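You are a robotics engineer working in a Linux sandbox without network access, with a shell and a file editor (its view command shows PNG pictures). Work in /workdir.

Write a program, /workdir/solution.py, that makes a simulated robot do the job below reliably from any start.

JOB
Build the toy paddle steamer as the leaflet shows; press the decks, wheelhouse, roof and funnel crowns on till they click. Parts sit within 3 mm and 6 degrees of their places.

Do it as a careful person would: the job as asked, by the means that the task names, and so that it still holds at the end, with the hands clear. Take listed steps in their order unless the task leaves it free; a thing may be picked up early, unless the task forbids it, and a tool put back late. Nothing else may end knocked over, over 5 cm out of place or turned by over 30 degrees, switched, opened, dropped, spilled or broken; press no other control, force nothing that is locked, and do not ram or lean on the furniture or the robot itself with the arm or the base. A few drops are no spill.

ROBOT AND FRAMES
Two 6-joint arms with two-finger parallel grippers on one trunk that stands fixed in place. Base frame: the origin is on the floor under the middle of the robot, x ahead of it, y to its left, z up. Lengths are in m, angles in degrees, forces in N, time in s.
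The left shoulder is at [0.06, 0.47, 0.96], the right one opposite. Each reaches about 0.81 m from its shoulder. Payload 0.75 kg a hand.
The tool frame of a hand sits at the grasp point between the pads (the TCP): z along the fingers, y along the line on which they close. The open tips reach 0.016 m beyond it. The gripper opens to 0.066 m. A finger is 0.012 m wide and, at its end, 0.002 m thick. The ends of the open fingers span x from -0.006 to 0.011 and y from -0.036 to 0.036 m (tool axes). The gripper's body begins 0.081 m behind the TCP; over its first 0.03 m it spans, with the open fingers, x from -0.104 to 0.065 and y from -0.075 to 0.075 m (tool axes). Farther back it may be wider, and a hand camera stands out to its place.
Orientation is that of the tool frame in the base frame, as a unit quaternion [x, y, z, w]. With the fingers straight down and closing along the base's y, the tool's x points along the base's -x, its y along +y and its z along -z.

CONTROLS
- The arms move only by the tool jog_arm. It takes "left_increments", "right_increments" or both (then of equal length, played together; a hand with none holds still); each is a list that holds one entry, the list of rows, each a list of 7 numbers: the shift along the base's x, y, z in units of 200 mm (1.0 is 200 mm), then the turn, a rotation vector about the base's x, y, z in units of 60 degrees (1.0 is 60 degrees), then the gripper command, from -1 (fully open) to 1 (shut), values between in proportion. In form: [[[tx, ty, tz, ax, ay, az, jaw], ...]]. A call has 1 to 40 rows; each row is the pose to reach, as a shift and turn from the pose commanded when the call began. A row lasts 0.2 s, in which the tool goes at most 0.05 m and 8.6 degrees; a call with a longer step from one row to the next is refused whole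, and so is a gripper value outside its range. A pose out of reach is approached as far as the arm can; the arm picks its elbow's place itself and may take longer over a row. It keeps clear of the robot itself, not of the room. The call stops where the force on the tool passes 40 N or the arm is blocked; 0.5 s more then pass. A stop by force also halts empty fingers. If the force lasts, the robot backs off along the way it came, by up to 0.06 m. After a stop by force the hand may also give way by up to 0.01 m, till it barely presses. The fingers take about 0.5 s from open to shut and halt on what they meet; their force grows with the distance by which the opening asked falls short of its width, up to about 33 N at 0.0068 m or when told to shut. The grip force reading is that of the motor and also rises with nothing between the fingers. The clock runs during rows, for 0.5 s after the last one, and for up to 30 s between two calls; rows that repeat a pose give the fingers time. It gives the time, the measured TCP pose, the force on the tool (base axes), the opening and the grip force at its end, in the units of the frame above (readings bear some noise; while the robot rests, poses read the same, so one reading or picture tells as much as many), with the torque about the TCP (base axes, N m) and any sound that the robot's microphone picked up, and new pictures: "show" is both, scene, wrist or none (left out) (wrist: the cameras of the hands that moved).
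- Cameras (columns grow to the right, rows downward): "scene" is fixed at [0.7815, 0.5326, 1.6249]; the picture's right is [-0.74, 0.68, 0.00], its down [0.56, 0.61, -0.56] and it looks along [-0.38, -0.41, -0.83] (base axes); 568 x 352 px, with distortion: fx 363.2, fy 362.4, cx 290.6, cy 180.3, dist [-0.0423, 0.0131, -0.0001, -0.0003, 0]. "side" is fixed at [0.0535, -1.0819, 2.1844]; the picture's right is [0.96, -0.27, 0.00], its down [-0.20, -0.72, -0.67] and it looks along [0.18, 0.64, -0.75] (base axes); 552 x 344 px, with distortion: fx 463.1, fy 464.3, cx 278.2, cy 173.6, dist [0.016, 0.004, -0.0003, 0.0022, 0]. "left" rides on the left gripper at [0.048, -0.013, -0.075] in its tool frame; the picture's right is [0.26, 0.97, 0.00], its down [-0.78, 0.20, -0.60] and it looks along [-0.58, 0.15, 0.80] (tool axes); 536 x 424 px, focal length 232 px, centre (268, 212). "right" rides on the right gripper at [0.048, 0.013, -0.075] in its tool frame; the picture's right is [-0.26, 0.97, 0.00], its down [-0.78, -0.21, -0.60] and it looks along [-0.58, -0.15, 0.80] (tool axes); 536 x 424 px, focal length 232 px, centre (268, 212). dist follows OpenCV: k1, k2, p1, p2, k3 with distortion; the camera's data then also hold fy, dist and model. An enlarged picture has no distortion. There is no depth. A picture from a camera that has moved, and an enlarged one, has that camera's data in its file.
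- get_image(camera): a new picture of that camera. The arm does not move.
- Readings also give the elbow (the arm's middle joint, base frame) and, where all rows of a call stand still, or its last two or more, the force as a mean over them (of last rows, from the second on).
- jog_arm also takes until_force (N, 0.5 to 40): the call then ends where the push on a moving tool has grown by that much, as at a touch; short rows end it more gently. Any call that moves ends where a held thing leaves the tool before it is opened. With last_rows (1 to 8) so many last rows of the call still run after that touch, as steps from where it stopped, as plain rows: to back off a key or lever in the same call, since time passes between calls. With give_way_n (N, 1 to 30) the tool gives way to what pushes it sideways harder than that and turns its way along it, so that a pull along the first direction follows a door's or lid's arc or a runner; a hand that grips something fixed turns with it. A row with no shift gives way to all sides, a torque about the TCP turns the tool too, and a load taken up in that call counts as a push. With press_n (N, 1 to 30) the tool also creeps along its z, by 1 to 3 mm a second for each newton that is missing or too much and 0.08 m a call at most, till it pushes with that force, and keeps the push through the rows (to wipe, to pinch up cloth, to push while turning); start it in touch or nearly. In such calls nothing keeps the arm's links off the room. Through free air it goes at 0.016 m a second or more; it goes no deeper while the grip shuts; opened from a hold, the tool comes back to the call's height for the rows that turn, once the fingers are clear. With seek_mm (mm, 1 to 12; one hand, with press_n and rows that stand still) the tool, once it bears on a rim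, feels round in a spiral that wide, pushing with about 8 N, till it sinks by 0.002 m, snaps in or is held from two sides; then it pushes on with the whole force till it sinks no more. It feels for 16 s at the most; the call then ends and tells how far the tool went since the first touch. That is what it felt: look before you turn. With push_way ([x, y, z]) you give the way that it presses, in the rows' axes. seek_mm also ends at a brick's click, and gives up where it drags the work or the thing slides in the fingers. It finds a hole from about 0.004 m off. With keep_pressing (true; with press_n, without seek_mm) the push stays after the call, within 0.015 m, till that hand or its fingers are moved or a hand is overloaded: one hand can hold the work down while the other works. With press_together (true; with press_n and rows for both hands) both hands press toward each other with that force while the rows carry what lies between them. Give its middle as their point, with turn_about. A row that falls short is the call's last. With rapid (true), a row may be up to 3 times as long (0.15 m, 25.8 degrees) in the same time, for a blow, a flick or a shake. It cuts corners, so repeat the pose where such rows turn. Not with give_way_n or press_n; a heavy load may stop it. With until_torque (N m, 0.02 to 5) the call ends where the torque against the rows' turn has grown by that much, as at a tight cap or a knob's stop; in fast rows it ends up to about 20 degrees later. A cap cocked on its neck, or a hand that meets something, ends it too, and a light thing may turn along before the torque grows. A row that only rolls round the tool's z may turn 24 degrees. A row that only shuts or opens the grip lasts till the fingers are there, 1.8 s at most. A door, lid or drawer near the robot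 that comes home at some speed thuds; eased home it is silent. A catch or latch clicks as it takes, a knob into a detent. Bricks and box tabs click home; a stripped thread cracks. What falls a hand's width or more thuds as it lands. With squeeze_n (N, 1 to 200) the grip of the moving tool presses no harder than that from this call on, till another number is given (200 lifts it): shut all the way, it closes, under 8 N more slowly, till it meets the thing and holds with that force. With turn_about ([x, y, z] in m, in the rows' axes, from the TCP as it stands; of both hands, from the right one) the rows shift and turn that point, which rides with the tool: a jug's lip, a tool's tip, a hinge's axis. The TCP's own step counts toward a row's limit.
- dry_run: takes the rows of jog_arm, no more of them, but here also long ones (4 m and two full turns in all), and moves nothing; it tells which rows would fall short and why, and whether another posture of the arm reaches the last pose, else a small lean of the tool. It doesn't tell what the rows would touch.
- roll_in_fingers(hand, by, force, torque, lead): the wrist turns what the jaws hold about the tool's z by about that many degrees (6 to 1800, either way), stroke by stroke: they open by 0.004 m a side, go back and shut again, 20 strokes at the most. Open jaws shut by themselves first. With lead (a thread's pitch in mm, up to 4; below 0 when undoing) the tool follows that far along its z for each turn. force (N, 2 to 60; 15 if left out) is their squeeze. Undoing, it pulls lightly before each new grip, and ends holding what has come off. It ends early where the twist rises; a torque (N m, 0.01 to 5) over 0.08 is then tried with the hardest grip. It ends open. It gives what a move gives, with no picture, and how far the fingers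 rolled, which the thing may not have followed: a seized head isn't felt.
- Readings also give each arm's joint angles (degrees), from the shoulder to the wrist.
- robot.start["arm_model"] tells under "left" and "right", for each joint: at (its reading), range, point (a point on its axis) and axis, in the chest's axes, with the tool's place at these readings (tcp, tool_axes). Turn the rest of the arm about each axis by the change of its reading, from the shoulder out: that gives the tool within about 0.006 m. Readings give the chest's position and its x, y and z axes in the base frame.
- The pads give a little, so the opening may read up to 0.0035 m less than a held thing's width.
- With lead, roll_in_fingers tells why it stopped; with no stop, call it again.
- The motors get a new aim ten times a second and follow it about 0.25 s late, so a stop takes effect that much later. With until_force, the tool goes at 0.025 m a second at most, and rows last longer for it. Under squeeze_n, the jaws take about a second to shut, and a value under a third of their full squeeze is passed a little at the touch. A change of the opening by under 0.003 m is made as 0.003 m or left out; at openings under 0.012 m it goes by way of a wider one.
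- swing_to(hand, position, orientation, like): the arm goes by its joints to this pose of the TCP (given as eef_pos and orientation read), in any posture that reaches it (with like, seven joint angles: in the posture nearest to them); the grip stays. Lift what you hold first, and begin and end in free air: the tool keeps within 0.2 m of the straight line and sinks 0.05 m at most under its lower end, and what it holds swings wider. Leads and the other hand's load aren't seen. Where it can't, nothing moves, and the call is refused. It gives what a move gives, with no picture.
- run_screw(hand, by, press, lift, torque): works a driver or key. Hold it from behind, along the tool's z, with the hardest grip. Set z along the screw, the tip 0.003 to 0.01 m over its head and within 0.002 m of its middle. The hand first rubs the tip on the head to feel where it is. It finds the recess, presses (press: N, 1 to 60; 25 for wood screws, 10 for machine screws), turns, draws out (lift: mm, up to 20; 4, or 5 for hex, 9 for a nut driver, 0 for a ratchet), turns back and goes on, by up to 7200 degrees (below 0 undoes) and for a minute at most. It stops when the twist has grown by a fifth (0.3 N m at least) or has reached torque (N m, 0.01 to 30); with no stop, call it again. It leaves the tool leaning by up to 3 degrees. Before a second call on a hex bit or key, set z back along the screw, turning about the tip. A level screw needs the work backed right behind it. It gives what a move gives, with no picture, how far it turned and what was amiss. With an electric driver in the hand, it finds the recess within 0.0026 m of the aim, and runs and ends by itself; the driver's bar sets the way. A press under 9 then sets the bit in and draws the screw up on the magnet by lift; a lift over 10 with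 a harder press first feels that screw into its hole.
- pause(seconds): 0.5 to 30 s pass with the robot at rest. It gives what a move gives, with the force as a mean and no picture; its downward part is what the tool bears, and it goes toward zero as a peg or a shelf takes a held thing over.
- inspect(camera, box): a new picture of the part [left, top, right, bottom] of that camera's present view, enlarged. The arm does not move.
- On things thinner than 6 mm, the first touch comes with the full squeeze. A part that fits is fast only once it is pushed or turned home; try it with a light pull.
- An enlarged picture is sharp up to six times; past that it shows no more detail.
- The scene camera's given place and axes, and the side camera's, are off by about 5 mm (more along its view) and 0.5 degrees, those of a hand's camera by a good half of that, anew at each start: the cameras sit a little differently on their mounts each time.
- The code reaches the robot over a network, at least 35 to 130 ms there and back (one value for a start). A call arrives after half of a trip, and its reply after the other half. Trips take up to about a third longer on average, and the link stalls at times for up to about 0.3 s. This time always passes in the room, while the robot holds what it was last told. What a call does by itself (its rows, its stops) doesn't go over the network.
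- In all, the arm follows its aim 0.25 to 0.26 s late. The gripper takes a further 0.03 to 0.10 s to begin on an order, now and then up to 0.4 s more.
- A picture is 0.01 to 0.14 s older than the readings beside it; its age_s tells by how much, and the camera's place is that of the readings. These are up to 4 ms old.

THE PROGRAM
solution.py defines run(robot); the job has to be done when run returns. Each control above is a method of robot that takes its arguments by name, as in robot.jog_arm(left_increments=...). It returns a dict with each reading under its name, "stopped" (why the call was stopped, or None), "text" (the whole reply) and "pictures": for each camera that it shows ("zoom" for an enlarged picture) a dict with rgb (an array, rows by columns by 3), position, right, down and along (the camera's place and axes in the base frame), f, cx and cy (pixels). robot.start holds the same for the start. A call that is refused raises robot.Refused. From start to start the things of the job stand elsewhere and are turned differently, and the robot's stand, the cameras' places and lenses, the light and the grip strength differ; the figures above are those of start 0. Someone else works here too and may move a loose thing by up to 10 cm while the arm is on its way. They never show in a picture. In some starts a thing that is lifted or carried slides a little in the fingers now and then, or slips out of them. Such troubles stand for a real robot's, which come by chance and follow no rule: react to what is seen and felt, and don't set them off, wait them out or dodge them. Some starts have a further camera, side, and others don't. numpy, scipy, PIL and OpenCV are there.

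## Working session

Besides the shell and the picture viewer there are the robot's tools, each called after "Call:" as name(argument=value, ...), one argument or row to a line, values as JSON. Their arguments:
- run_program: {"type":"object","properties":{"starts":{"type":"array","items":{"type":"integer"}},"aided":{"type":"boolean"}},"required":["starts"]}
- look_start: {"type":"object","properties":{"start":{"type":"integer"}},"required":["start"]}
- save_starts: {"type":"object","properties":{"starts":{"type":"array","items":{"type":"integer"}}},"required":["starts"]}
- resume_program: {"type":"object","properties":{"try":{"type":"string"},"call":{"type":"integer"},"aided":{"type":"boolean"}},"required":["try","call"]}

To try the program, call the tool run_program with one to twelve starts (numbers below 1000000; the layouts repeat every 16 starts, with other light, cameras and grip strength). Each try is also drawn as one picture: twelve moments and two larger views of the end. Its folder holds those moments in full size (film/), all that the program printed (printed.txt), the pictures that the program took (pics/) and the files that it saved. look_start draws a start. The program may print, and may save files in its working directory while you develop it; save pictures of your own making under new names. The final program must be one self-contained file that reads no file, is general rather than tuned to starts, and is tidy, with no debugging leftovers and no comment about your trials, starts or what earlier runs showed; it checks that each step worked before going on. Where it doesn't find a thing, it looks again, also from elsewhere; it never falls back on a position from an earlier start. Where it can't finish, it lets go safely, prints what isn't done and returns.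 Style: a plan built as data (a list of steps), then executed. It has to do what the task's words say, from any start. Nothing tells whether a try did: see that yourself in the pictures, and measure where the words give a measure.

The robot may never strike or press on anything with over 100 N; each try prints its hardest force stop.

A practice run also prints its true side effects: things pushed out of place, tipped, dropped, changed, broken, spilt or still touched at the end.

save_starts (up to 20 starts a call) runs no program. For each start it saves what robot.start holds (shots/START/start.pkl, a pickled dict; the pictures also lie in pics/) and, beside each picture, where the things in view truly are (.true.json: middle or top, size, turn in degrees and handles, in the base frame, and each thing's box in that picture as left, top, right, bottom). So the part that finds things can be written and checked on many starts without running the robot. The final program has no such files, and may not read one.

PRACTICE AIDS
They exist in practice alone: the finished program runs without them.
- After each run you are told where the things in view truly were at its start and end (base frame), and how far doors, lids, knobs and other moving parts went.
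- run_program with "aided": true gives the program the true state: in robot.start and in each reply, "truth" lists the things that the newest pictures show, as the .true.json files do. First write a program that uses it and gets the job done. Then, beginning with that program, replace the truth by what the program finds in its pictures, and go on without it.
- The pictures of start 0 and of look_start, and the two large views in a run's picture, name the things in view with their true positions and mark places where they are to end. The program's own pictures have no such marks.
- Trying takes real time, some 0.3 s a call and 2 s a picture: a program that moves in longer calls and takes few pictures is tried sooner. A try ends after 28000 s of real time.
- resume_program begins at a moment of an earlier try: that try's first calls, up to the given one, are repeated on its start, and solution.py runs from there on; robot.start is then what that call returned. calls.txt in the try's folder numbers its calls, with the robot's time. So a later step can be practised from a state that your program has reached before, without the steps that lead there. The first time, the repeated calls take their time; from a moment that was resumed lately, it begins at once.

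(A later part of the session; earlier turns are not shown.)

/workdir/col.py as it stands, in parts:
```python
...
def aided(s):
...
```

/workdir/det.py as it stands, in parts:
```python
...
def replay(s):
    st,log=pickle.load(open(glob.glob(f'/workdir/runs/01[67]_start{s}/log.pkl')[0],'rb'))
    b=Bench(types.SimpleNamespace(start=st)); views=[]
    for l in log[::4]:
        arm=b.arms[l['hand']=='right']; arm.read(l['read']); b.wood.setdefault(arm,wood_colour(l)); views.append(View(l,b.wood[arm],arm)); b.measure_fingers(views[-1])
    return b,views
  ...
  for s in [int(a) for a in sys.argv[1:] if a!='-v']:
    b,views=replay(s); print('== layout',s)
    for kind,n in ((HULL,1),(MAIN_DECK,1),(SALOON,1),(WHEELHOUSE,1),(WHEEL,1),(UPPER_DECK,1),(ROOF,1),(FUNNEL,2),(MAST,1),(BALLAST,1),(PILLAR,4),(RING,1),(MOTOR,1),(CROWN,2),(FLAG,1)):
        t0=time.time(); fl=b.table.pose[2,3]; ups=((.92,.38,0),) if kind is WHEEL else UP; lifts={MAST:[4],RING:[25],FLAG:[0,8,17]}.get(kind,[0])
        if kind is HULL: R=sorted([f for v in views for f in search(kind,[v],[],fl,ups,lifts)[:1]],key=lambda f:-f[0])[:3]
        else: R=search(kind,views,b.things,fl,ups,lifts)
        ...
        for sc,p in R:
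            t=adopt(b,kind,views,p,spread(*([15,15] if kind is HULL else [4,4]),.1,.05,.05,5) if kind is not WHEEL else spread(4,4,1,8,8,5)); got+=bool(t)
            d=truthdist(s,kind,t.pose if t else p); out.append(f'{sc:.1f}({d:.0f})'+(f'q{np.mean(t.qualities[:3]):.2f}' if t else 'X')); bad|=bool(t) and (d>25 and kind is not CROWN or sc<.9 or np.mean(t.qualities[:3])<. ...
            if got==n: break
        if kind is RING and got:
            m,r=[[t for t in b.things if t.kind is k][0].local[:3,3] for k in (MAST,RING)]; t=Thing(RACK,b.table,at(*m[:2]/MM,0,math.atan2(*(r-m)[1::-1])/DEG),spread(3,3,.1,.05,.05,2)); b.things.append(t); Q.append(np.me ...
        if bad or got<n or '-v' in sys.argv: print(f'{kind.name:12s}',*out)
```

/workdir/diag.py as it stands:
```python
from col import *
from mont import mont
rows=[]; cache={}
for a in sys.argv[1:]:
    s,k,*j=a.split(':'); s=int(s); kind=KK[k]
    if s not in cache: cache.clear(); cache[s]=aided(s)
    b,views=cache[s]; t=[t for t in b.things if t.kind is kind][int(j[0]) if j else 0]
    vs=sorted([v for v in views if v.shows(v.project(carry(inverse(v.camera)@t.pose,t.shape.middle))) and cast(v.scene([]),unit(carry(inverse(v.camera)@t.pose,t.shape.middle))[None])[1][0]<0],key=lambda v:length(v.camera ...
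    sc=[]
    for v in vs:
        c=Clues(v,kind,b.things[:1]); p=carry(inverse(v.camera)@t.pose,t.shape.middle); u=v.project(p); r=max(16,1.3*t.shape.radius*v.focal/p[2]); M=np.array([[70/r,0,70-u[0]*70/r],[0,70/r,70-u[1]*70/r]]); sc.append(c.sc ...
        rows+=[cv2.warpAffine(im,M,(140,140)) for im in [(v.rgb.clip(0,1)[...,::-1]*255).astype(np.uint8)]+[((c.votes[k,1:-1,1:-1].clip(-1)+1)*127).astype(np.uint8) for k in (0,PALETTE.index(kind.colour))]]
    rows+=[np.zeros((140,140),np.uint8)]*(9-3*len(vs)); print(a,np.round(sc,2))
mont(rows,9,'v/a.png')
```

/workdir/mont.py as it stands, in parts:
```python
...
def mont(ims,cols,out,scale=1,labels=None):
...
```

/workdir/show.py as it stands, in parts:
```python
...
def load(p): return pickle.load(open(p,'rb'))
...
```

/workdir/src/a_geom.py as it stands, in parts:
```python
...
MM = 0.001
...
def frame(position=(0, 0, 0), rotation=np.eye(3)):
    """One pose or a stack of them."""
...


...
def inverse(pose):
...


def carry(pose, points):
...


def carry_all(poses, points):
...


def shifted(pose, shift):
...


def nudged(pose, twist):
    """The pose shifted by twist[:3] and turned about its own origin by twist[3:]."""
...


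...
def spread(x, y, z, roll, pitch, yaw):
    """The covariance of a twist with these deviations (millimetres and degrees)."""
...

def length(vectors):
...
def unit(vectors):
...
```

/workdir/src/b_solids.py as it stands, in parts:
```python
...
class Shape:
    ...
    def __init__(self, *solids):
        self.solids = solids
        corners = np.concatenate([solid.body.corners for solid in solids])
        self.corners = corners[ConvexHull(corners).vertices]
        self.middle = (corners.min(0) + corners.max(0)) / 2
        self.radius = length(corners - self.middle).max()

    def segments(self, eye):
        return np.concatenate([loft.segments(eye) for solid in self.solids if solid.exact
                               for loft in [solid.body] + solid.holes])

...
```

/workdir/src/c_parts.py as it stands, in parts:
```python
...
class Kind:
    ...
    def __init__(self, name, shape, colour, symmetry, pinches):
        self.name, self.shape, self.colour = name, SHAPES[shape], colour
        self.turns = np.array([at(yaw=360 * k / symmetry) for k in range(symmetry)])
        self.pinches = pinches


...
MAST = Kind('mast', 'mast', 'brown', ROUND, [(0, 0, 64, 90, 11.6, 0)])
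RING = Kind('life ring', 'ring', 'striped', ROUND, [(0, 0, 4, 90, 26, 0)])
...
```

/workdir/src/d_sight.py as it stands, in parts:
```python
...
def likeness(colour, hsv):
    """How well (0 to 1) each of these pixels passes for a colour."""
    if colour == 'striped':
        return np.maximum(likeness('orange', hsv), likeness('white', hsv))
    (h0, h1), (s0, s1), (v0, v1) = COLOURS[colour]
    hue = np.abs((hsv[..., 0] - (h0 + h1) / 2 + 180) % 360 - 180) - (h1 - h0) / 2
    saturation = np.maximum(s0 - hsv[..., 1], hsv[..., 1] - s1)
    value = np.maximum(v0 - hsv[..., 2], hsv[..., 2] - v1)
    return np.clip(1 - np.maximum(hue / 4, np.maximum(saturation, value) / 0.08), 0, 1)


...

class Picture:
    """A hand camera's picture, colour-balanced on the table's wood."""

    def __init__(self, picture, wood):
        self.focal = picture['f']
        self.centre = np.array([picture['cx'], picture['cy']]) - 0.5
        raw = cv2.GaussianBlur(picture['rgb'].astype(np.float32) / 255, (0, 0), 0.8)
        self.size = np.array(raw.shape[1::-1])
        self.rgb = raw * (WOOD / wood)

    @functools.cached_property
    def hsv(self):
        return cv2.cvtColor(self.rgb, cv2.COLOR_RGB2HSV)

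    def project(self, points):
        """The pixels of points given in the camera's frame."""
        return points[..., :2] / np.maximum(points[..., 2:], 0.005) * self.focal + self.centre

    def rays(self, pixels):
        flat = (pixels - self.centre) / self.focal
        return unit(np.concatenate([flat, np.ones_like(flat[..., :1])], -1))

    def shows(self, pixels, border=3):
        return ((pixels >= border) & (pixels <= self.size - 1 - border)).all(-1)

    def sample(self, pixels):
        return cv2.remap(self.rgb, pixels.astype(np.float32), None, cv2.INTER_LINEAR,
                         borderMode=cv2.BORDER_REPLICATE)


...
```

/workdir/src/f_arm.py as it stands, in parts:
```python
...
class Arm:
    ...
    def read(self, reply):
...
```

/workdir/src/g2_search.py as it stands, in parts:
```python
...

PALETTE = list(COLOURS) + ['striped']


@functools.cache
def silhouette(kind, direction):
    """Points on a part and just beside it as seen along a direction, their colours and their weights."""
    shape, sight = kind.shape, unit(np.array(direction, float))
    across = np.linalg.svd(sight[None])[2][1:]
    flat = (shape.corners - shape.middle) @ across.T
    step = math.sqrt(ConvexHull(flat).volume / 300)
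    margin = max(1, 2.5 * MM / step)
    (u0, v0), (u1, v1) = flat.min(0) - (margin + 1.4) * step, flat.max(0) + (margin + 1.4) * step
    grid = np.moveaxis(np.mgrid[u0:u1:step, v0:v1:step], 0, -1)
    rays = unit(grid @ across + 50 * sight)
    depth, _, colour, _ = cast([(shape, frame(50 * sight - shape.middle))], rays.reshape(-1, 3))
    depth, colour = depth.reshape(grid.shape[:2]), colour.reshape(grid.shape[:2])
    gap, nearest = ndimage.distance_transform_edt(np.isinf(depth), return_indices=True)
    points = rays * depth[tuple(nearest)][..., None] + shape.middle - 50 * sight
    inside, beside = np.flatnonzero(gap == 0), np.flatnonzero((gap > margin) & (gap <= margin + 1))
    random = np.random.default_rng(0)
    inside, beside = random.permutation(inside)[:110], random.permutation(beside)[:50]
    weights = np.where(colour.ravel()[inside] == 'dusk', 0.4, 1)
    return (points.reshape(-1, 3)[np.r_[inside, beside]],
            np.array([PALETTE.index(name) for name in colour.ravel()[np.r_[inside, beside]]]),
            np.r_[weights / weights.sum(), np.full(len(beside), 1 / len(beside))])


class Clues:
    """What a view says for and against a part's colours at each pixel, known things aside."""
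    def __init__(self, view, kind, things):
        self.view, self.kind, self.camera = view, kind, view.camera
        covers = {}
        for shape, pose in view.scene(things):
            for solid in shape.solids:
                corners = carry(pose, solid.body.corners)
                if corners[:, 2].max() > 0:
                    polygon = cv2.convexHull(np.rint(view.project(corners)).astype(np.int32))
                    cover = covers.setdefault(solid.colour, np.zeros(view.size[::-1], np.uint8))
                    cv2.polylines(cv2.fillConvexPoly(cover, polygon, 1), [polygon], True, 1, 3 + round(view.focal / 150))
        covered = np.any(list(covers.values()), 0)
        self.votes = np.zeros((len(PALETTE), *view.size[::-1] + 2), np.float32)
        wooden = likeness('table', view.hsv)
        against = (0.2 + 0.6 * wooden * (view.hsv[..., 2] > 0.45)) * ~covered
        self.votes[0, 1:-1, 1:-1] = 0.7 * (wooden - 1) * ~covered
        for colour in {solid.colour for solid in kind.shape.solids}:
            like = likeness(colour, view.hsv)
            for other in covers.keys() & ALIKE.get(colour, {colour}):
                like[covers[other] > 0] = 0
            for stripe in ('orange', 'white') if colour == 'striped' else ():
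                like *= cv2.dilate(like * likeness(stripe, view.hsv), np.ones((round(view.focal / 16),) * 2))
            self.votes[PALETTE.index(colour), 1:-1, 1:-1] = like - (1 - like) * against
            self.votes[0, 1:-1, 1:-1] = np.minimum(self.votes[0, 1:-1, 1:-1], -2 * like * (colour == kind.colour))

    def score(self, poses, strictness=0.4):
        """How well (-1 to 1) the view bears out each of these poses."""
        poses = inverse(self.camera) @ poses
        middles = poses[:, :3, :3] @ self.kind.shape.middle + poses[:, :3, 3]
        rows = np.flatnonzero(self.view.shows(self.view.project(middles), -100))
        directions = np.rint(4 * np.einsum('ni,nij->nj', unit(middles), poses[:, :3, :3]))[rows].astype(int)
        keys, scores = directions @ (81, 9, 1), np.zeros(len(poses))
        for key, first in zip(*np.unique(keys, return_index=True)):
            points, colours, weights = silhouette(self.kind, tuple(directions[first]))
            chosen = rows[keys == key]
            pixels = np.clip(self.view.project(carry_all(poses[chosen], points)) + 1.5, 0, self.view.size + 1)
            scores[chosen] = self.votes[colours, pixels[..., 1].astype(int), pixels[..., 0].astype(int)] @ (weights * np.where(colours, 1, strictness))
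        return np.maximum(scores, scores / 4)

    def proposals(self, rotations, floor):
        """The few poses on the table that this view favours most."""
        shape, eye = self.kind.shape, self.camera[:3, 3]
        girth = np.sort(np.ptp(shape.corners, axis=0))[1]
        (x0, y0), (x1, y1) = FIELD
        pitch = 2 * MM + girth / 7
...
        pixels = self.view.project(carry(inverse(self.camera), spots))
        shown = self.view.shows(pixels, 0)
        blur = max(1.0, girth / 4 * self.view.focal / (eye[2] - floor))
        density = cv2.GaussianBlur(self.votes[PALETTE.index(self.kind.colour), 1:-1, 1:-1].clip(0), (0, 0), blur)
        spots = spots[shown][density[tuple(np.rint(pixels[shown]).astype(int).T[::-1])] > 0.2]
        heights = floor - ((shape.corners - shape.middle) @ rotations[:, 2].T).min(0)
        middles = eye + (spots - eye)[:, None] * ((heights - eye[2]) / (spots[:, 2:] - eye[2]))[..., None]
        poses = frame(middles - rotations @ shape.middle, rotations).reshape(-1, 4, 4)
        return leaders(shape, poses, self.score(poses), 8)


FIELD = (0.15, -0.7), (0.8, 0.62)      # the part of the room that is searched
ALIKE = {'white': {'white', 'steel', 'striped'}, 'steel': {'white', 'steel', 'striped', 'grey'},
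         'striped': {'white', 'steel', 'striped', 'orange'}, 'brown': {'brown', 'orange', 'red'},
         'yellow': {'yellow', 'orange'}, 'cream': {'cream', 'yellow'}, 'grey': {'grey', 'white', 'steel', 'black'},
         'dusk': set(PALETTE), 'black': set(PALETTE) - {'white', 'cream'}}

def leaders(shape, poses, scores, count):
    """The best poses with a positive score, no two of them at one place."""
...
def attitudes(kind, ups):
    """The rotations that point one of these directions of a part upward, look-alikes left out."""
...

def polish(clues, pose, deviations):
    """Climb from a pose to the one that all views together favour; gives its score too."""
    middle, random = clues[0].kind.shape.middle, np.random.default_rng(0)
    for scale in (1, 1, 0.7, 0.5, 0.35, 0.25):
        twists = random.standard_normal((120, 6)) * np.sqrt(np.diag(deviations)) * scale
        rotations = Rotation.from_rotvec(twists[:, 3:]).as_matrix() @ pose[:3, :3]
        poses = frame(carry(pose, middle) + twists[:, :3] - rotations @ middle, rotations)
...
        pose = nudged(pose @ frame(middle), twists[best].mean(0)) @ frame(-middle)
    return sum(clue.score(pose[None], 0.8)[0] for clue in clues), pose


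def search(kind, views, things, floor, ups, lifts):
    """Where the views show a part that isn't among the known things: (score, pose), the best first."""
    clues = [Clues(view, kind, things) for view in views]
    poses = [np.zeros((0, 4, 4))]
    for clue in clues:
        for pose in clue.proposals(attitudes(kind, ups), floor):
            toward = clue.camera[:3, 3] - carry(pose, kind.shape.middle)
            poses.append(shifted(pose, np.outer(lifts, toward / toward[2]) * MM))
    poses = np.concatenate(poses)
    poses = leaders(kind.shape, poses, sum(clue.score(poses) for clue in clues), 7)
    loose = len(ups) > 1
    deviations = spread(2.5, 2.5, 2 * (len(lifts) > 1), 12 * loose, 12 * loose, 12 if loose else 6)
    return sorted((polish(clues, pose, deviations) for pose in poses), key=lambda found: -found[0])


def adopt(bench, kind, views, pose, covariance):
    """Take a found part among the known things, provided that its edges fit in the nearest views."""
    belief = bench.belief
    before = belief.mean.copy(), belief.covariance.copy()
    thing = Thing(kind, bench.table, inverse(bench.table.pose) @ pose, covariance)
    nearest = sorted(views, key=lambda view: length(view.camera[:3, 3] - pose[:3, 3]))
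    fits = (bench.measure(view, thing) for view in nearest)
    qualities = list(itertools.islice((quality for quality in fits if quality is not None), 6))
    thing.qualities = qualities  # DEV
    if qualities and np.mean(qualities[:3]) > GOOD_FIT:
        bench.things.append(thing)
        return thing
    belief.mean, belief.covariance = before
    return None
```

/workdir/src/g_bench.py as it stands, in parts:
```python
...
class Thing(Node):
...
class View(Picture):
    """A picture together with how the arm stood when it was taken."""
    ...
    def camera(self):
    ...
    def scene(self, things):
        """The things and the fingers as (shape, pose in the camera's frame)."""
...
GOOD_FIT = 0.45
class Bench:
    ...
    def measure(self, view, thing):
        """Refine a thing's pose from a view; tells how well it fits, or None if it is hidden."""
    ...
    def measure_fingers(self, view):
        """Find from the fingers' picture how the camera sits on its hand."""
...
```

View /workdir/v/a.png

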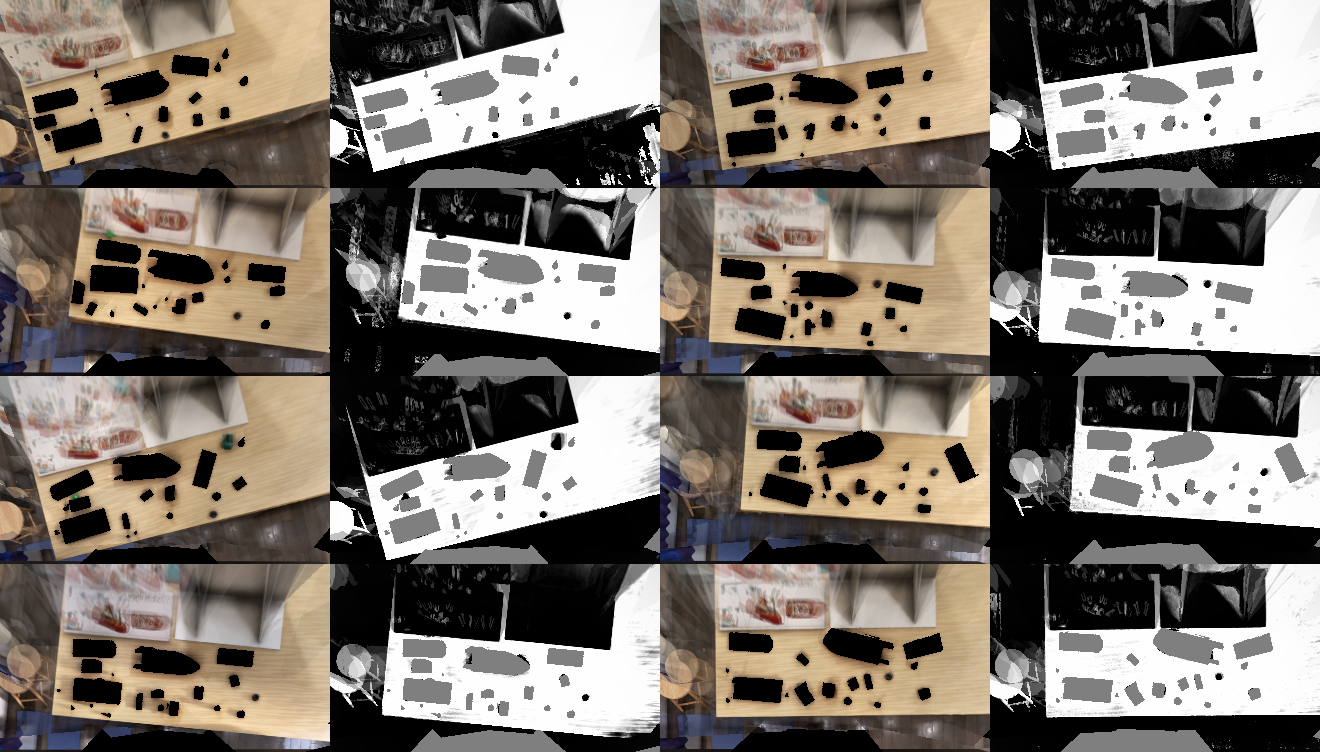

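```bash
cd /workdir && cat > v/st.py <<'E'
import sys; sys.path.insert(0,'/workdir')
from col import *
from mont import mont
from scipy.optimize import minimize
b,views=aided(14); z0=b.table.pose[2,3]
def stack(x0,lean,yaw,ys,ss,ids,step=.002):
    s,y=np.mgrid[ss[1]:ss[0]:-step,ys[1]:ys[0]:-step]; g=np.stack([x0+s*np.sin(lean*DEG)+(y-.15)*yaw*DEG,y,z0+s*np.cos(lean*DEG)],-1); I=[];W=[]
    for i in ids:
        v=views[i]; P=carry(inverse(v.camera),g); px=v.project(P); I.append(v.sample(px)); W.append(cv2.remap(v.ok,px.astype(np.float32),None,cv2.INTER_NEAREST)*(P[...,2]>.01))
    return np.array(I),np.array(W)[...,None]
for v in views:
    cov=np.zeros(v.size[::-1],np.uint8)
    for shape,pose in v.scene([]):
        for so in shape.solids: cv2.fillConvexPoly(cov,cv2.convexHull(np.rint(v.project(carry(pose,so.body.corners))).astype(np.int32)),1)
    v.ok=1-cv2.dilate(cov,np.ones((15,15)))
def cost(p):
    I,W=stack(*p,(.0,.3),(.01,.2),[0,1,2,3,6,7],.004); m=(I*W).sum(0)/(W.sum(0)+1e-9); return (((I-m)**2)*W).sum()/np.maximum(W.sum(0)-1,0).sum()
R=sorted((cost((x,l,0)),x,l) for x in np.arange(.61,.68,.005) for l in range(10,50,3)); r=minimize(cost,[*R[0][1:],0.3],method='Nelder-Mead'); print(R[:3],r.x)
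I,W=stack(*r.x,(-.1,.45),(-.05,.35),[0,1,2,3,6,7]); ims=[((I*W).sum(0)/(W.sum(0)+1e-9))]
for x0 in (.73,.75,.77):
    I,W=stack(x0,-r.x[1],r.x[2],(-.55,0),(-.05,.35),[0,1,6,7,8,9,10,11]); ims.append(((I*W).sum(0)/(W.sum(0)+1e-9)))
mont([(i.clip(0,1)[...,::-1]*255).astype(np.uint8) for i in ims],4,'v/a.png')
E
python v/st.py
```

```text
[(np.float64(0.009158832048589144), np.float64(0.63), 31), (np.float64(0.010966948134881277), np.float64(0.635), 28), (np.float64(0.012195651994943008), np.float64(0.64), 28)] [ 0.63 30.54  0.31]
```

View /workdir/v/a.png

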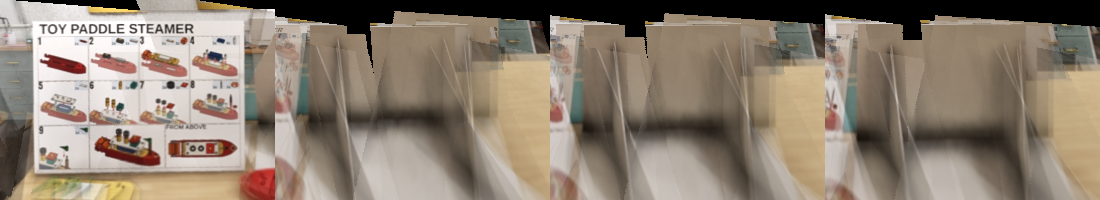

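```bash
cd /workdir
python - <<'E'
s=open('src/g2_search.py').read()
# covers -> View
a=s.index("        covers = {}\n"); b=s.index("        covered = np.any")
s=s[:a]+"        covers = view.covers(things)\n"+s[b:]
s=s.replace('''    def proposals(self, rotations, floor):
        """The few poses on the table that this view favours most."""
        shape, eye = self.kind.shape, self.camera[:3, 3]
        girth = np.sort(np.ptp(shape.corners, axis=0))[1]
        (x0, y0), (x1, y1) = FIELD
        pitch = 2 * MM + girth / 7
        spots = np.mgrid[x0:x1:pitch, y0:y1:pitch, :1].reshape(3, -1).T + Z * (floor + shape.middle[2])
''','''    def proposals(self, rotations, spots):
        """The few poses about these spots on the table that this view favours most."""
        shape, eye, floor = self.kind.shape, self.camera[:3, 3], spots[0, 2]
        spots = spots + Z * shape.middle[2]
''').replace("girth / 4 *","shape.girth / 4 *")
s=s.replace("FIELD = (0.15, -0.7), (0.8, 0.62)      # the part of the room that is searched\n","")
a=s.index("def polish")
s=s[:a]+'''def polish(clues, pose, deviations):
    """Climb from a pose to the one that all views together favour."""
    middle, random = clues[0].kind.shape.middle, np.random.default_rng(0)
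    for scale in (1, 1, 0.7, 0.5, 0.35, 0.25):
        twists = random.standard_normal((120, 6)) * np.sqrt(np.diag(deviations)) * scale
        rotations = Rotation.from_rotvec(twists[:, 3:]).as_matrix() @ pose[:3, :3]
        poses = frame(carry(pose, middle) + twists[:, :3] - rotations @ middle, rotations)
        best = np.argsort(-sum(clue.score(poses, 0.6) for clue in clues))[:5]
        pose = nudged(pose @ frame(middle), twists[best].mean(0)) @ frame(-middle)
    return pose


def search(clues, spots, ups, lifts):
    """Poses at which the views seem to show a part, the best first, with their two best scores."""
    kind, poses = clues[0].kind, [np.zeros((0, 4, 4))]
    for clue in clues:
        for pose in clue.proposals(attitudes(kind, ups), spots):
            toward = clue.camera[:3, 3] - carry(pose, kind.shape.middle)
            poses.append(shifted(pose, np.outer(lifts, toward / toward[2]) * MM))
    poses = np.concatenate(poses)
    loose, found = len(ups) > 1, []
    deviations = spread(2.5, 2.5, 2 * (len(lifts) > 1), 12 * loose, 12 * loose, 12 if loose else 6)
    for pose in leaders(kind.shape, poses, sum(clue.score(poses) for clue in clues), 7):
        pose = polish([clue for clue in clues if clue.score(pose[None])[0] > 0], pose, deviations)
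        scores = np.sort([clue.score(pose[None], 0.7)[0] for clue in clues])
        found.append((scores[-2:].mean() + scores.clip(max=0).sum(), pose))
    return sorted(found, key=lambda pair: -pair[0])


def adopt(bench, kind, views, pose, covariance, least):
    """Take a found part among the known things, provided that its edges fit in the nearest views."""
    belief = bench.belief
    before = belief.mean.copy(), belief.covariance.copy()
    thing = Thing(kind, bench.table, inverse(bench.table.pose) @ pose, covariance)
    nearest = sorted(views, key=lambda view: length(view.camera[:3, 3] - pose[:3, 3]))
    fits = (bench.measure(view, thing) for view in nearest)
    qualities = list(itertools.islice((quality for quality in fits if quality is not None), 6))
    bench.qualities = qualities or [0]  # DEV
    if qualities and np.mean(qualities[:3]) > least:
        bench.things.append(thing)
        return thing
    belief.mean, belief.covariance = before
    return None


class Ground:
    """Where the table is bare or bears known things, as seen in some views."""
    CELL = 4 * MM
    GRID = np.moveaxis(np.mgrid[0:1:CELL, -0.8:0.8:CELL, :1][..., 0], 0, -1)

    def __init__(self, views, things, floor):
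        grid, wood, total = self.GRID + Z * floor, 0, 0.004
        for view in views:
            points = carry(inverse(view.camera), grid)
            seen = ~np.any(list(view.covers(things).values()), 0)
            layers = np.stack([seen, seen * likeness('table', view.hsv) * (view.hsv[..., 2] > 0.35)], -1)
            layers = cv2.remap(layers.astype(np.float32), view.project(points).astype(np.float32), None, cv2.INTER_LINEAR)
            weight = (points[..., 2] > 0.01) * unit(view.camera[:3, 3] - grid)[..., 2] ** 4
            total, wood = total + weight * layers[..., 0], wood + weight * layers[..., 1]
        top = (wood > 0.6 * total).astype(np.uint8)
        for thing in things:
            cv2.fillConvexPoly(top, cv2.convexHull(np.stack(self.cells(thing.corners)[::-1], -1)), 1)
        labels = ndimage.label(ndimage.binary_opening(ndimage.binary_closing(top, iterations=2), iterations=4))[0]
        self.top = ndimage.binary_fill_holes(labels == 1 + np.bincount(labels.ravel())[1:].argmax())
        self.inland = (ndimage.distance_transform_edt(self.top) - ndimage.distance_transform_edt(~self.top)) * self.CELL

    def cells(self, points):
        cells = np.rint((points[..., :2] - self.GRID[0, 0, :2]) / self.CELL).astype(np.int32)
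        return tuple(np.moveaxis(np.clip(cells, 0, np.int32(self.GRID.shape[:2]) - 1), -1, 0))


def spots_for(kind, floor, ground=None):
    """A grid over the table, fine enough to search for this part."""
    pitch = 2 * MM + kind.shape.girth / 7
    spots = np.mgrid[0.15:0.8:pitch, -0.72:0.62:pitch, :1].reshape(3, -1).T + Z * floor
    return spots[ground.inland[ground.cells(spots)] > -kind.shape.girth - 15 * MM] if ground else spots
'''
open('src/g2_search.py','w').write(s)
s=open('src/b_solids.py').read()
s=s.replace("""        self.radius = length(corners - self.middle).max()

    def segments(self, eye):
        return np.concatenate([loft""","""        self.radius = length(corners - self.middle).max()
        self.girth = np.median(np.ptp(corners, axis=0))

    def segments(self, eye):
        return np.concatenate([loft""")
open('src/b_solids.py','w').write(s)
s=open('src/g_bench.py').read()
s=s.replace('''

GOOD_FIT''','''
    def covers(self, things):
        """For each colour, a generous mask of where the things and the fingers have it."""
        masks = {}
        for shape, pose in self.scene(things):
            for solid in shape.solids:
                corners = carry(pose, solid.body.corners)
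                if corners[:, 2].min() > 0 or shape is self.fingers:
                    polygon = cv2.convexHull(np.rint(self.project(corners)).astype(np.int32))
                    mask = masks.setdefault(solid.colour, np.zeros(self.size[::-1], np.uint8))
                    cv2.polylines(cv2.fillConvexPoly(mask, polygon, 1), [polygon], True, 1, 3 + round(self.focal / 150))
        return masks


GOOD_FIT''',1)
open('src/g_bench.py','w').write(s)
s=open('det.py').read()
a=s.index("        if kind is HULL: R="); b=s.index("        t1=time")
s=s[:a]+'''        if kind is HULL: R=sorted([f for v in views for f in search([Clues(v,kind,[])],spots_for(kind,fl),ups,lifts)[:1]],key=lambda f:-f[0])[:3]
        else: R=search([Clues(v,kind,b.things) for v in views],spots_for(kind,fl,ground),ups,lifts)
'''+s[b:]
s=s.replace("else spread(4,4,1,8,8,5));","else spread(4,4,1,8,8,5),max(.35,.9-sc));")
s=s.replace("(f'q{np.mean(t.qualities[:3]):.2f}' if t else 'X')","f'q{np.mean(b.qualities[:3]):.2f}'+'X'*(not t)").replace("sc<.9 or np.mean(t.qualities[:3])<.55","sc+np.mean(b.qualities[:3])<1.1").replace("{sc:.1f}","{sc:.2f}")
s=s.replace("        if kind is RING and got","        if kind is HULL: ground=Ground(views,b.things,b.table.pose[2,3])\n        if kind is RING and got")
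s+="    pickle.dump(([(t.kind.name,t.local) for t in b.things],Ground(views,b.things,b.table.pose[2,3])),open(f'v/lay{s}.pkl','wb'))\n"
open('det.py','w').write(s)
E
time (python det.py 0 1 2 3 4 5 6 7 > v/d0.txt & python det.py 8 9 10 11 12 13 14 15 > v/d1.txt; wait); cat v/d0.txt v/d1.txt
```

```text
== layout 0
mast         0.60(3)q0.46
pillar       0.23(148)q0.38X 0.19(410)q0.40X 0.17(512)q0.28X 0.15(38)q0.32X 0.15(469)q0.37X 0.11(271)q0.40X 0.05(391)q0.29X
life ring    0.11(1)q0.41X -0.05(282)q0.18X -0.11(287)q0.16X -0.30(249)q0.24X -0.39(245)q0.17X
== layout 1
funnel       0.46(7)q0.55 0.38(7)q0.60
pillar       0.74(7)q0.77 0.30(138)q0.35X 0.25(261)q0.36X 0.15(259)q0.36X 0.14(257)q0.31X 0.12(255)q0.32X -0.00(256)q0.31X
life ring    0.26(6)q0.47X -0.24(281)q0.19X -0.31(244)q0.19X -0.35(231)q0.15X -0.36(239)q0.17X -0.43(238)q0.14X -0.49(228)q0.14X
motor        0.24(466)q0.17X 0.21(462)q0.22X 0.10(242)q0.30X 0.10(339)q0.26X 0.09(256)q0.31X -0.10(553)q0.22X -0.17(339)q0.22X
crown        0.92(368)q0.79 0.32(513)q0.24X 0.31(511)q0.24X 0.30(511)q0.26X 0.29(502)q0.39X 0.23(507)q0.24X 0.21(510)q0.26X
== layout 2
funnel       0.54(5)q0.55 0.51(6)q0.57
pillar       0.90(6)q0.86 0.38(151)q0.28X 0.32(270)q0.54X 0.26(192)q0.37X 0.15(467)q0.30X 0.03(205)q0.29X -0.03(163)q0.30X
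life ring    0.47(6)q0.52
== layout 3
wheelhouse   0.40(-1)q0.58
pillar       0.77(12)q0.77 0.74(12)q0.71 0.28(289)q0.44X 0.14(159)q0.39X 0.08(308)q0.16X 0.03(128)q0.40X -0.10(343)q0.16X
life ring    0.19(11)q0.56X -0.42(273)q0.20X
== layout 4
pillar       0.86(7)q0.75 0.74(7)q0.78 0.26(325)q0.40X 0.26(218)q0.29X 0.25(247)q0.41X 0.03(241)q0.29X -0.03(196)q0.39X
life ring    0.21(6)q0.43X 0.04(245)q0.18X 0.02(245)q0.22X
crown        0.81(118)q0.76 0.06(265)q0.14X -0.00(204)q0.16X -0.00(837)q0.30X -0.01(187)q0.16X -0.07(223)q0.14X -0.18(834)q0.26X
flag         0.51(10)q0.57
== layout 5
saloon       -0.18(100)q0.11X -0.23(323)q0.17X -0.25(274)q0.16X -0.27(82)q0.19X -0.30(305)q0.15X -0.39(215)q0.14X -0.41(186)q0.18X
upper deck   0.40(-1)q0.30X 0.34(-1)q0.15X 0.30(-1)q0.16X 0.28(-1)q0.12X 0.28(-1)q0.20X 0.26(-1)q0.25X 0.26(-1)q0.28X
pillar       0.92(10)q0.74 0.86(9)q0.78 0.83(10)q0.82 0.20(190)q0.33X 0.20(158)q0.29X 0.19(253)q0.44X 0.08(232)q0.18X
life ring    0.10(9)q0.47X -0.02(294)q0.20X -0.03(292)q0.10X -0.04(295)q0.25X -0.38(258)q0.18X
== layout 6
paddle wheel 0.63(4)q0.29X -0.00(20)q0.49X
pillar       0.89(3)q0.65 0.75(4)q0.72 0.67(3)q0.74 0.17(92)q0.33X 0.10(158)q0.28X 0.07(127)q0.31X -0.07(111)q0.28X
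life ring    0.50(4)q0.49
== layout 7
funnel       0.57(6)q0.53 0.52(3)q0.66
mast         0.42(5)q0.38X
pillar       0.93(4)q0.73 0.91(5)q0.81 0.67(5)q0.58 0.39(203)q0.29X 0.18(91)q0.21X 0.13(111)q0.19X 0.12(56)q0.29X
life ring    0.40(4)q0.45X -0.15(292)q0.19X -0.16(254)q0.22X
== layout 8
pillar       0.86(5)q0.78 0.78(5)q0.77 0.35(303)q0.38X 0.14(169)q0.30X 0.08(170)q0.25X 0.03(183)q0.31X 0.00(247)q0.26X
life ring    0.07(5)q0.39X -0.11(276)q0.15X -0.14(276)q0.15X -0.15(276)q0.16X
== layout 9
wheelhouse   0.40(-1)q0.53
pillar       0.93(8)q0.72 0.22(270)q0.30X 0.21(593)q0.31X 0.20(281)q0.31X 0.03(400)q0.17X 0.01(375)q0.21X 0.01(178)q0.29X
life ring    0.40(7)q0.47X
flag         0.55(12)q0.37
== layout 10
wheelhouse   0.38(-1)q0.62
pillar       0.93(7)q0.78 0.86(7)q0.80 0.86(7)q0.80 0.27(274)q0.50X -0.00(168)q0.37X -0.09(404)q0.23X -0.26(182)q0.35X
life ring    0.55(7)q0.51
== layout 11
pillar       0.33(196)q0.45X 0.21(192)q0.34X 0.18(196)q0.31X 0.01(104)q0.30X -0.00(365)q0.21X -0.05(186)q0.30X -0.14(380)q0.25X
life ring    0.21(5)q0.52X -0.22(229)q0.25X -0.22(281)q0.17X -0.24(236)q0.23X -0.33(229)q0.25X
== layout 12
wheelhouse   0.45(-1)q0.63
pillar       0.92(7)q0.78 0.89(7)q0.80 0.86(6)q0.70 0.28(550)q0.29X 0.24(297)q0.32X 0.14(317)q0.23X 0.08(284)q0.30X
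life ring    0.23(7)q0.47X -0.19(281)q0.16X
== layout 13
ballast      0.49(269)q0.38X 0.46(289)q0.39X 0.42(270)q0.45X 0.42(273)q0.49
life ring    0.24(8)q0.49X -0.20(232)q0.16X -0.20(231)q0.17X -0.36(230)q0.20X -0.38(234)q0.26X
flag         0.59(8)q0.45
== layout 14
main deck    0.61(11)q0.47
saloon       0.06(24)q0.65X -0.13(289)q0.29X -0.13(127)q0.22X -0.15(348)q0.24X -0.16(308)q0.25X -0.19(395)q0.21X -0.22(146)q0.26X
wheelhouse   0.36(-1)q0.54
paddle wheel 0.58(12)q0.51
pillar       0.91(8)q0.82 0.72(8)q0.69 0.28(178)q0.35X 0.20(321)q0.31X 0.08(171)q0.32X 0.01(538)q0.26X -0.13(308)q0.30X
life ring    0.53(8)q0.47
== layout 15
wheelhouse   0.46(-1)q0.58
pillar       0.94(7)q0.80 0.83(9)q0.79 0.73(6)q0.76 0.15(209)q0.34X 0.14(184)q0.37X -0.01(301)q0.17X -0.03(191)q0.23X
life ring    0.11(7)q0.47X -0.27(270)q0.15X -0.37(234)q0.22X -0.38(230)q0.18X -0.38(224)q0.20X
real	1m25.732s
user	2m45.461s
sys	0m1.821s
```

```bash
cd /workdir && python - <<'E'
s=open('src/g2_search.py').read()
s=s.replace("def score(self, poses, strictness=0.4):","def score(self, poses):").replace("(weights * np.where(colours, 1, strictness))","weights").replace("score(poses, 0.6)","score(poses)").replace("score(pose[None], 0.7)","score(pose[None])")
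s=s.replace("0.7 * (wooden - 1)","0.5 * strictness * (wooden - 1)").replace("-2 * like *","-1.6 * strictness * like *")
s=s.replace("        wooden = likeness(","        strictness = 1 if kind.colour in ('white', 'steel', 'grey', 'black') else 0.4\n        wooden = likeness(")
s=s.replace('''            for stripe in ('orange', 'white') if colour == 'striped' else ():
                like *= cv2.dilate(like * likeness(stripe, view.hsv), np.ones((round(view.focal / 16),) * 2))
''','''            if colour == 'striped':
                for stripe in ('orange', 'white'):
                    like *= ndimage.maximum_filter(like * likeness(stripe, view.hsv), round(view.focal / 12))
                like = ndimage.grey_closing(like, 4)
''')
s=s.replace("> -kind.shape.girth - 15 * MM]","> -kind.shape.girth]")
s=s.replace('''def search(clues''','''def merits(clues, poses):
    """How well the two best views bear out each pose, less what any view holds against it."""
    scores = np.sort([clue.score(poses) for clue in clues], 0)
    return scores[-2:].mean(0) + scores.clip(max=0).sum(0) / 2


def search(clues''')
s=s.replace("poses, sum(clue.score(poses) for clue in clues), 7)","poses, merits(clues, poses), 8)")
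s=s.replace('''        scores = np.sort([clue.score(pose[None])[0] for clue in clues])
        found.append((scores[-2:].mean() + scores.clip(max=0).sum(), pose))
''','''        found.append((merits(clues, pose[None])[0], pose))
''').replace("the best first, with their two best scores","with their merits, the best first")
open('src/g2_search.py','w').write(s)
s=open('det.py').read()
s=s.replace("max(.35,.9-sc)","max(.35,.8-sc)").replace("print(f'{kind.name:12s}',*out)","print(f'{kind.name:12s}',*out[:n+2])").replace("<1.1","<.95")
open('det.py','w').write(s)
E
time (python det.py 0 1 2 3 4 5 6 7 > v/d0.txt & python det.py 8 9 10 11 12 13 14 15 > v/d1.txt; wait); cat v/d0.txt v/d1.txt
```

```text
== layout 0
pillar       0.53(2)q0.83 0.44(2)q0.68 0.28(69)q0.35X 0.24(4)q0.70 0.24(76)q0.21X 0.20(83)q0.23X
life ring    0.60(281)q0.25X 0.60(281)q0.24X 0.49(1)q0.42
== layout 1
motor        0.24(463)q0.19X 0.10(256)q0.30X 0.10(509)q0.32X
crown        0.93(368)q0.79 0.45(7)q0.45
== layout 2
== layout 3
life ring    0.52(320)q0.21X 0.38(12)q0.54
== layout 4
main deck    0.30(18)q0.38X 0.08(86)q0.12X
== layout 5
saloon       0.21(276)q0.17X 0.19(88)q0.20X 0.17(306)q0.18X
life ring    0.65(289)q0.21X 0.61(287)q0.16X 0.59(286)q0.19X
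== layout 6
== layout 7
mast         0.40(5)q0.39X
== layout 8
life ring    0.57(277)q0.15X 0.54(275)q0.14X 0.54(273)q0.14X
== layout 9
flag         0.21(624)q0.16X 0.20(619)q0.18X
== layout 10
paddle wheel 0.53(9)q0.31X 0.30(13)q0.26X
== layout 11
life ring    0.57(271)q0.18X 0.57(271)q0.23X 0.53(232)q0.25X
== layout 12
motor        0.49(2)q0.35X 0.14(396)q0.29X 0.09(440)q0.24X
== layout 13
life ring    0.57(269)q0.15X 0.53(238)q0.26X 0.50(228)q0.24X
== layout 14
saloon       0.23(126)q0.22X 0.23(292)q0.28X 0.21(322)q0.25X
wheelhouse   0.40(-1)q0.54
== layout 15
paddle wheel 0.68(11)q0.33X 0.54(9)q0.58
life ring    0.47(263)q0.19X 0.44(6)q0.47Traceback (most recent call last):
  File "/workdir/det.py", line 29, in <module>
    m,r=[[t for t in b.things if t.kind is k][0].local[:3,3] for k in (MAST,RING)]; t=Thing(RACK,b.table,at(*m[:2]/MM,0,math.atan2(*(r-m)[1::-1])/DEG),spread(3,3,.1,.05,.05,2)); b.things.append(t); Q.append(np.mean([x for x in [b.measure(v,t) for v in views] if x is not None] or [0]))
         ~~~~~~~~~~~~~~~~~~~~~~~~~~~~~~~~~~~~^^^
IndexError: list index out of range

real	1m18.481s
user	2m30.227s
sys	0m2.369s
```

```bash
cd /workdir && python - <<'E'
s=open('src/g2_search.py').read()
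s=s.replace("def search(clues, spots, ups, lifts):","def search(clues, ground, floor, ups, lifts):")
s=s.replace('''    kind, poses = clues[0].kind, [np.zeros((0, 4, 4))]
''','''    kind, poses, loose = clues[0].kind, [np.zeros((0, 4, 4))], len(ups) > 1
    pitch, margin = 2 * MM + kind.shape.girth / 7, max(2 * kind.shape.girth - 50 * MM, (4 + 20 * loose) * MM)
    spots = np.mgrid[0.15:0.8:pitch, -0.72:0.62:pitch, :1].reshape(3, -1).T + Z * floor
    spots = spots[ground.inland(spots) > -margin - 15 * MM]
''')
s=s.replace('''    loose, found = len(ups) > 1, []
''','''    poses, found = poses[ground.inland(carry_all(poses, kind.shape.middle[None])[:, 0]) > -margin], []
''')
s=s[:s.index("\n\ndef spots_for")]
s=s.replace("self.inland = (","self.depth = (").replace('''    def cells(self, points):
        cells = np.rint((points''','''    def inland(self, points):
        """How far within the table's free top these points lie."""
        return self.depth[self.cells(points)]

    def cells(self, points):
        cells = np.rint((points''')
s=s.replace("""        self.top = ndimage.binary_fill_holes(labels == 1 + np.bincount(labels.ravel())[1:].argmax())
""","""        top = labels == 1 + np.bincount(labels.ravel())[1:].argmax()
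        self.top = ndimage.binary_fill_holes(top | ndimage.binary_closing(top, np.ones((3, 3)), 10))
""")
s=s.replace("self.votes = np.zeros((len(PALETTE), *view.size[::-1] + 2), np.float32)","self.votes = np.zeros((len(kind.palette), *view.size[::-1] + 2), np.float32)").replace("for colour in {solid.colour for solid in kind.shape.solids}:","for index, colour in enumerate(kind.palette[1:], 1):").replace("self.votes[PALETTE.index(colour),","self.votes[index,").replace("PALETTE.index(self.kind.colour)","1").replace("PALETTE.index(name)","kind.palette.index(name)").replace("set(PALETTE)","set(COLOURS)").replace("PALETTE = list(COLOURS) + ['striped']\n\n\n","")
open('src/g2_search.py','w').write(s)
s=open('src/c_parts.py').read()
s=s.replace("        self.turns =","        self.palette = list(dict.fromkeys(['table', colour] + [solid.colour for solid in self.shape.solids]))\n        self.turns =")
open('src/c_parts.py','w').write(s)
s=open('det.py').read()
s=s.replace("log[::4]","log").replace("b.measure_fingers(views[-1])","l['box'] or b.measure_fingers(views[-1])").replace("spots_for(kind,fl),","ground,fl,").replace("spots_for(kind,fl,ground),","ground,fl,").replace("print('== layout',s)","print('== layout',s); ground=Ground(views[::4],[],.74)").replace("for v in views for f in","for v in views[::4] for f in").replace("kind is RING and got:","kind is RING and got and any(t.kind is MAST for t in b.things):").replace("Ground(views,","Ground(views[::4],")
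open('det.py','w').write(s)
s=open('src/g2_search.py').read()
s=s.replace("length(view.camera[:3, 3] - pose[:3, 3]))","length(view.camera[:3, 3] - pose[:3, 3]) / view.focal ** 0.5)")
open('src/g2_search.py','w').write(s)
E
time (python det.py 0 1 2 3 4 5 6 7 > v/d0.txt & python det.py 8 9 10 11 12 13 14 15 > v/d1.txt; wait); cat v/d0.txt v/d1.txt
```

```text
== layout 0
pillar       0.65(6)q0.75 0.60(6)q0.83 0.43(78)q0.26X 0.43(6)q0.75 0.38(84)q0.20X 0.37(69)q0.32X
== layout 1
pillar       0.72(4)q0.75 0.65(6)q0.85 0.56(3)q0.72 0.45(17)q0.33X 0.41(151)q0.25X 0.30(112)q0.12X
motor        0.17(513)q0.36X 0.14(251)q0.37X 0.12(269)q0.22X
== layout 2
== layout 3
== layout 4
pillar       0.85(9)q0.86 0.64(6)q0.90 0.39(7)q0.82 0.37(114)q0.25X 0.31(150)q0.16X 0.24(541)q0.23X
== layout 5
saloon       0.26(77)q0.24X 0.18(90)q0.09X 0.16(107)q0.04X
wheelhouse   0.27(-1)q0.44X
life ring    0.24(9)q0.49X 0.10(224)q0.13X 0.05(241)q0.15X
crown        0.91(18)q0.88 0.50(221)q0.42
== layout 6
== layout 7
== layout 8
== layout 9
== layout 10
== layout 11
== layout 12
== layout 13
== layout 14
saloon       0.45(137)q0.28X 0.35(299)q0.25X 0.23(344)q0.14X
== layout 15
paddle wheel 0.76(11)q0.34X 0.54(17)q0.22X 0.53(17)q0.16X
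real	3m19.978s
user	6m30.361s
sys	0m2.510s
```

```bash
cd /workdir && python - <<'E'
s=open('src/g2_search.py').read()
s=s.replace("shape.girth / 4 *","shape.girth / 2.5 *").replace("> 0.2]","> 0.08]")
s=s.replace('''        blur = max(1.0, shape.girth / 2.5 * self.view.focal / (eye[2] - floor))
        density = cv2.GaussianBlur(self.votes[1, 1:-1, 1:-1].clip(0), (0, 0), blur)
''','''        window = round(1.3 * shape.girth * self.view.focal / (eye[2] - floor))
        density = cv2.blur(self.votes[1, 1:-1, 1:-1].clip(0), (window, window))
''').replace("> 0.08]","> 0.1]")
open('src/g2_search.py','w').write(s)
s=open('det.py').read()
s=s.replace("spread(4,4,1,8,8,5)","spread(4,4,1,12,12,5)")
open('det.py','w').write(s)
E
time (python det.py 1 5 > v/d0.txt & python -m cProfile -s tottime det.py 14 15 | head -22 > v/d1.txt; wait); cat v/d0.txt v/d1.txt; python - <<'E'
import pickle
L=pickle.load(open('/workdir/layouts.pkl','rb'))
print([(t['foot_top_z'][1]-t['foot_top_z'][0]).__round__(3) for l in L.values() for t in l if 'wheel' in t['name']])
E
```

```text
== layout 1
== layout 5
saloon       0.37(21)q0.19X 0.26(8)q0.68
wheelhouse   0.50(-1)q0.44
pillar       0.74(8)q0.81 0.66(17)q0.63 0.63(17)q0.32X 0.52(8)q0.79 0.44(8)q0.59
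life ring    0.49(295)q0.10X 0.45(288)q0.16X 0.43(288)q0.12X
== layout 14
saloon       0.40(28)q0.30X 0.37(135)q0.08X 0.08(158)q0.07X
mast         0.49(12)q0.41
pillar       0.83(16)q0.57 0.28(24)q0.59 0.24(119)q0.20X 0.19(543)q0.14X 0.19(30)q0.27X 0.18(10)q0.07X
== layout 15
         9978168 function calls (9915447 primitive calls) in 57.728 seconds

   Ordered by: internal time

   ncalls  tottime  percall  cumtime  percall filename:lineno(function)
   126824   10.196    0.000   10.196    0.000 d_sight.py:66(project)
6192/5872   10.068    0.002   10.257    0.002 d_sight.py:28(likeness)
    22736    7.059    0.000   29.848    0.001 g2_search.py:53(score)
    53164    5.727    0.000    5.755    0.000 a_geom.py:48(carry_all)
    67379    4.308    0.000    4.322    0.000 _methods.py:98(_clip)
     1368    1.915    0.001   15.055    0.011 g2_search.py:33(__init__)
   180955    1.477    0.000    1.477    0.000 {method 'reduce' of 'numpy.ufunc' objects}
      434    0.949    0.002    1.650    0.004 d_sight.py:171(best_draw)
   236898    0.747    0.000    0.747    0.000 {method 'astype' of 'numpy.ndarray' objects}
   129256    0.697    0.000    0.697    0.000 {Rodrigues}
    84006    0.543    0.000    0.543    0.000 a_geom.py:44(carry)
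     1368    0.512    0.000    0.512    0.000 {blur}
[0.047, 0.047, 0.047, 0.047, 0.047, 0.047, 0.047, 0.047, 0.048, 0.048, 0.047, 0.047, 0.047, 0.047, 0.048, 0.047]
real	0m57.904s
user	1m49.434s
sys	0m2.841s
```

```bash
cd /workdir && python - <<'E'
s=open('src/d_sight.py').read()
s=s.replace('''class Picture:''','''def sharpened(whole, tiles):
    """A picture at twice its size, with (box, enlarged picture) tiles pasted in."""
    rgb = cv2.resize(whole['rgb'], None, fx=2, fy=2, interpolation=cv2.INTER_CUBIC)
    for (left, top, right, bottom), tile in tiles:
        part = rgb[2 * top:2 * bottom, 2 * left:2 * right]
        part[:] = np.minimum(cv2.resize(tile['rgb'], part.shape[1::-1]) * (part.mean() / tile['rgb'].mean()), 255)
    return dict(rgb=rgb, **{key: 2 * whole[key] for key in ('f', 'cx', 'cy')})


class Picture:''')
s=s.replace('''    hue = np.abs((hsv[..., 0] - (h0 + h1) / 2 + 180) % 360 - 180) - (h1 - h0) / 2
''','''    hue = 180 - abs(180 - abs(hsv[..., 0] - (h0 + h1) / 2)) - (h1 - h0) / 2
''')
open('src/d_sight.py','w').write(s)
s=open('src/g2_search.py').read()
s=s.replace(" / view.focal ** 0.5)",")").replace("is not None), 6))","is not None), 8))")
s=s.replace('''            pixels = np.clip(self.view.project(carry_all(poses[chosen], points)) + 1.5, 0, self.view.size + 1)
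            scores[chosen] = self.votes[colours, pixels[..., 1].astype(int), pixels[..., 0].astype(int)] @ weights
''','''            across, down, ahead = projections[:, chosen] @ points
            columns, lines = (across / ahead).astype(int), (down / ahead).astype(int)
            places = np.ravel_multi_index((colours, lines, columns), self.votes.shape, mode='clip')
            scores[chosen] = self.votes.take(places) @ weights
''')
s=s.replace('''        for key, first in zip''','''        lens = np.c_[np.eye(3, 2) * self.view.focal, [*self.view.centre + 1.5, 1]]
        projections = (lens @ poses[:, :3]).swapaxes(0, 1).astype(np.float32)
        for key, first in zip''')
s=s.replace("    return (points.reshape(-1, 3)[np.r_[inside, beside]],","    return (np.insert(points.reshape(-1, 3)[np.r_[inside, beside]], 3, 1, 1).T.astype(np.float32),")
open('src/g2_search.py','w').write(s)
s=open('det.py').read()
s=s.replace("for l in log:","for i,l in list(enumerate(log))[::4]:").replace("View(l,b.wood","View(sharpened(l,[(m['box'],m) for m in log[i+1:i+3]]),b.wood").replace("views[::4]","views")
open('det.py','w').write(s)
E
time (python det.py 0 1 2 3 4 5 6 7 > v/d0.txt & python det.py 8 9 10 11 12 13 14 15 > v/d1.txt; wait); cat v/d0.txt v/d1.txt
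```

```text
== layout 0
pillar       0.54(1)q0.86 0.33(2)q0.67 0.31(1)q0.84 0.20(74)q0.15X 0.20(77)q0.17X 0.16(743)q0.03X
== layout 1
life ring    0.66(235)q0.09X 0.62(5)q0.50
== layout 2
paddle wheel 0.72(5)q0.31X 0.37(3)q0.50
== layout 3
== layout 4
== layout 5
life ring    0.63(280)q0.11X 0.52(9)q0.52
== layout 6
== layout 7
mast         0.56(4)q0.23X
== layout 8
== layout 9
flag         0.61(5)q0.34X 0.61(11)q0.38
== layout 10
== layout 11
life ring    0.56(232)q0.15X 0.41(5)q0.54
== layout 12
motor        0.64(2)q0.26X 0.16(426)q0.36X 0.14(398)q0.39X
== layout 13
== layout 14
== layout 15
paddle wheel 0.68(9)q0.28X 0.56(6)q0.35
real	1m25.736s
user	2m44.852s
sys	0m4.316s
```

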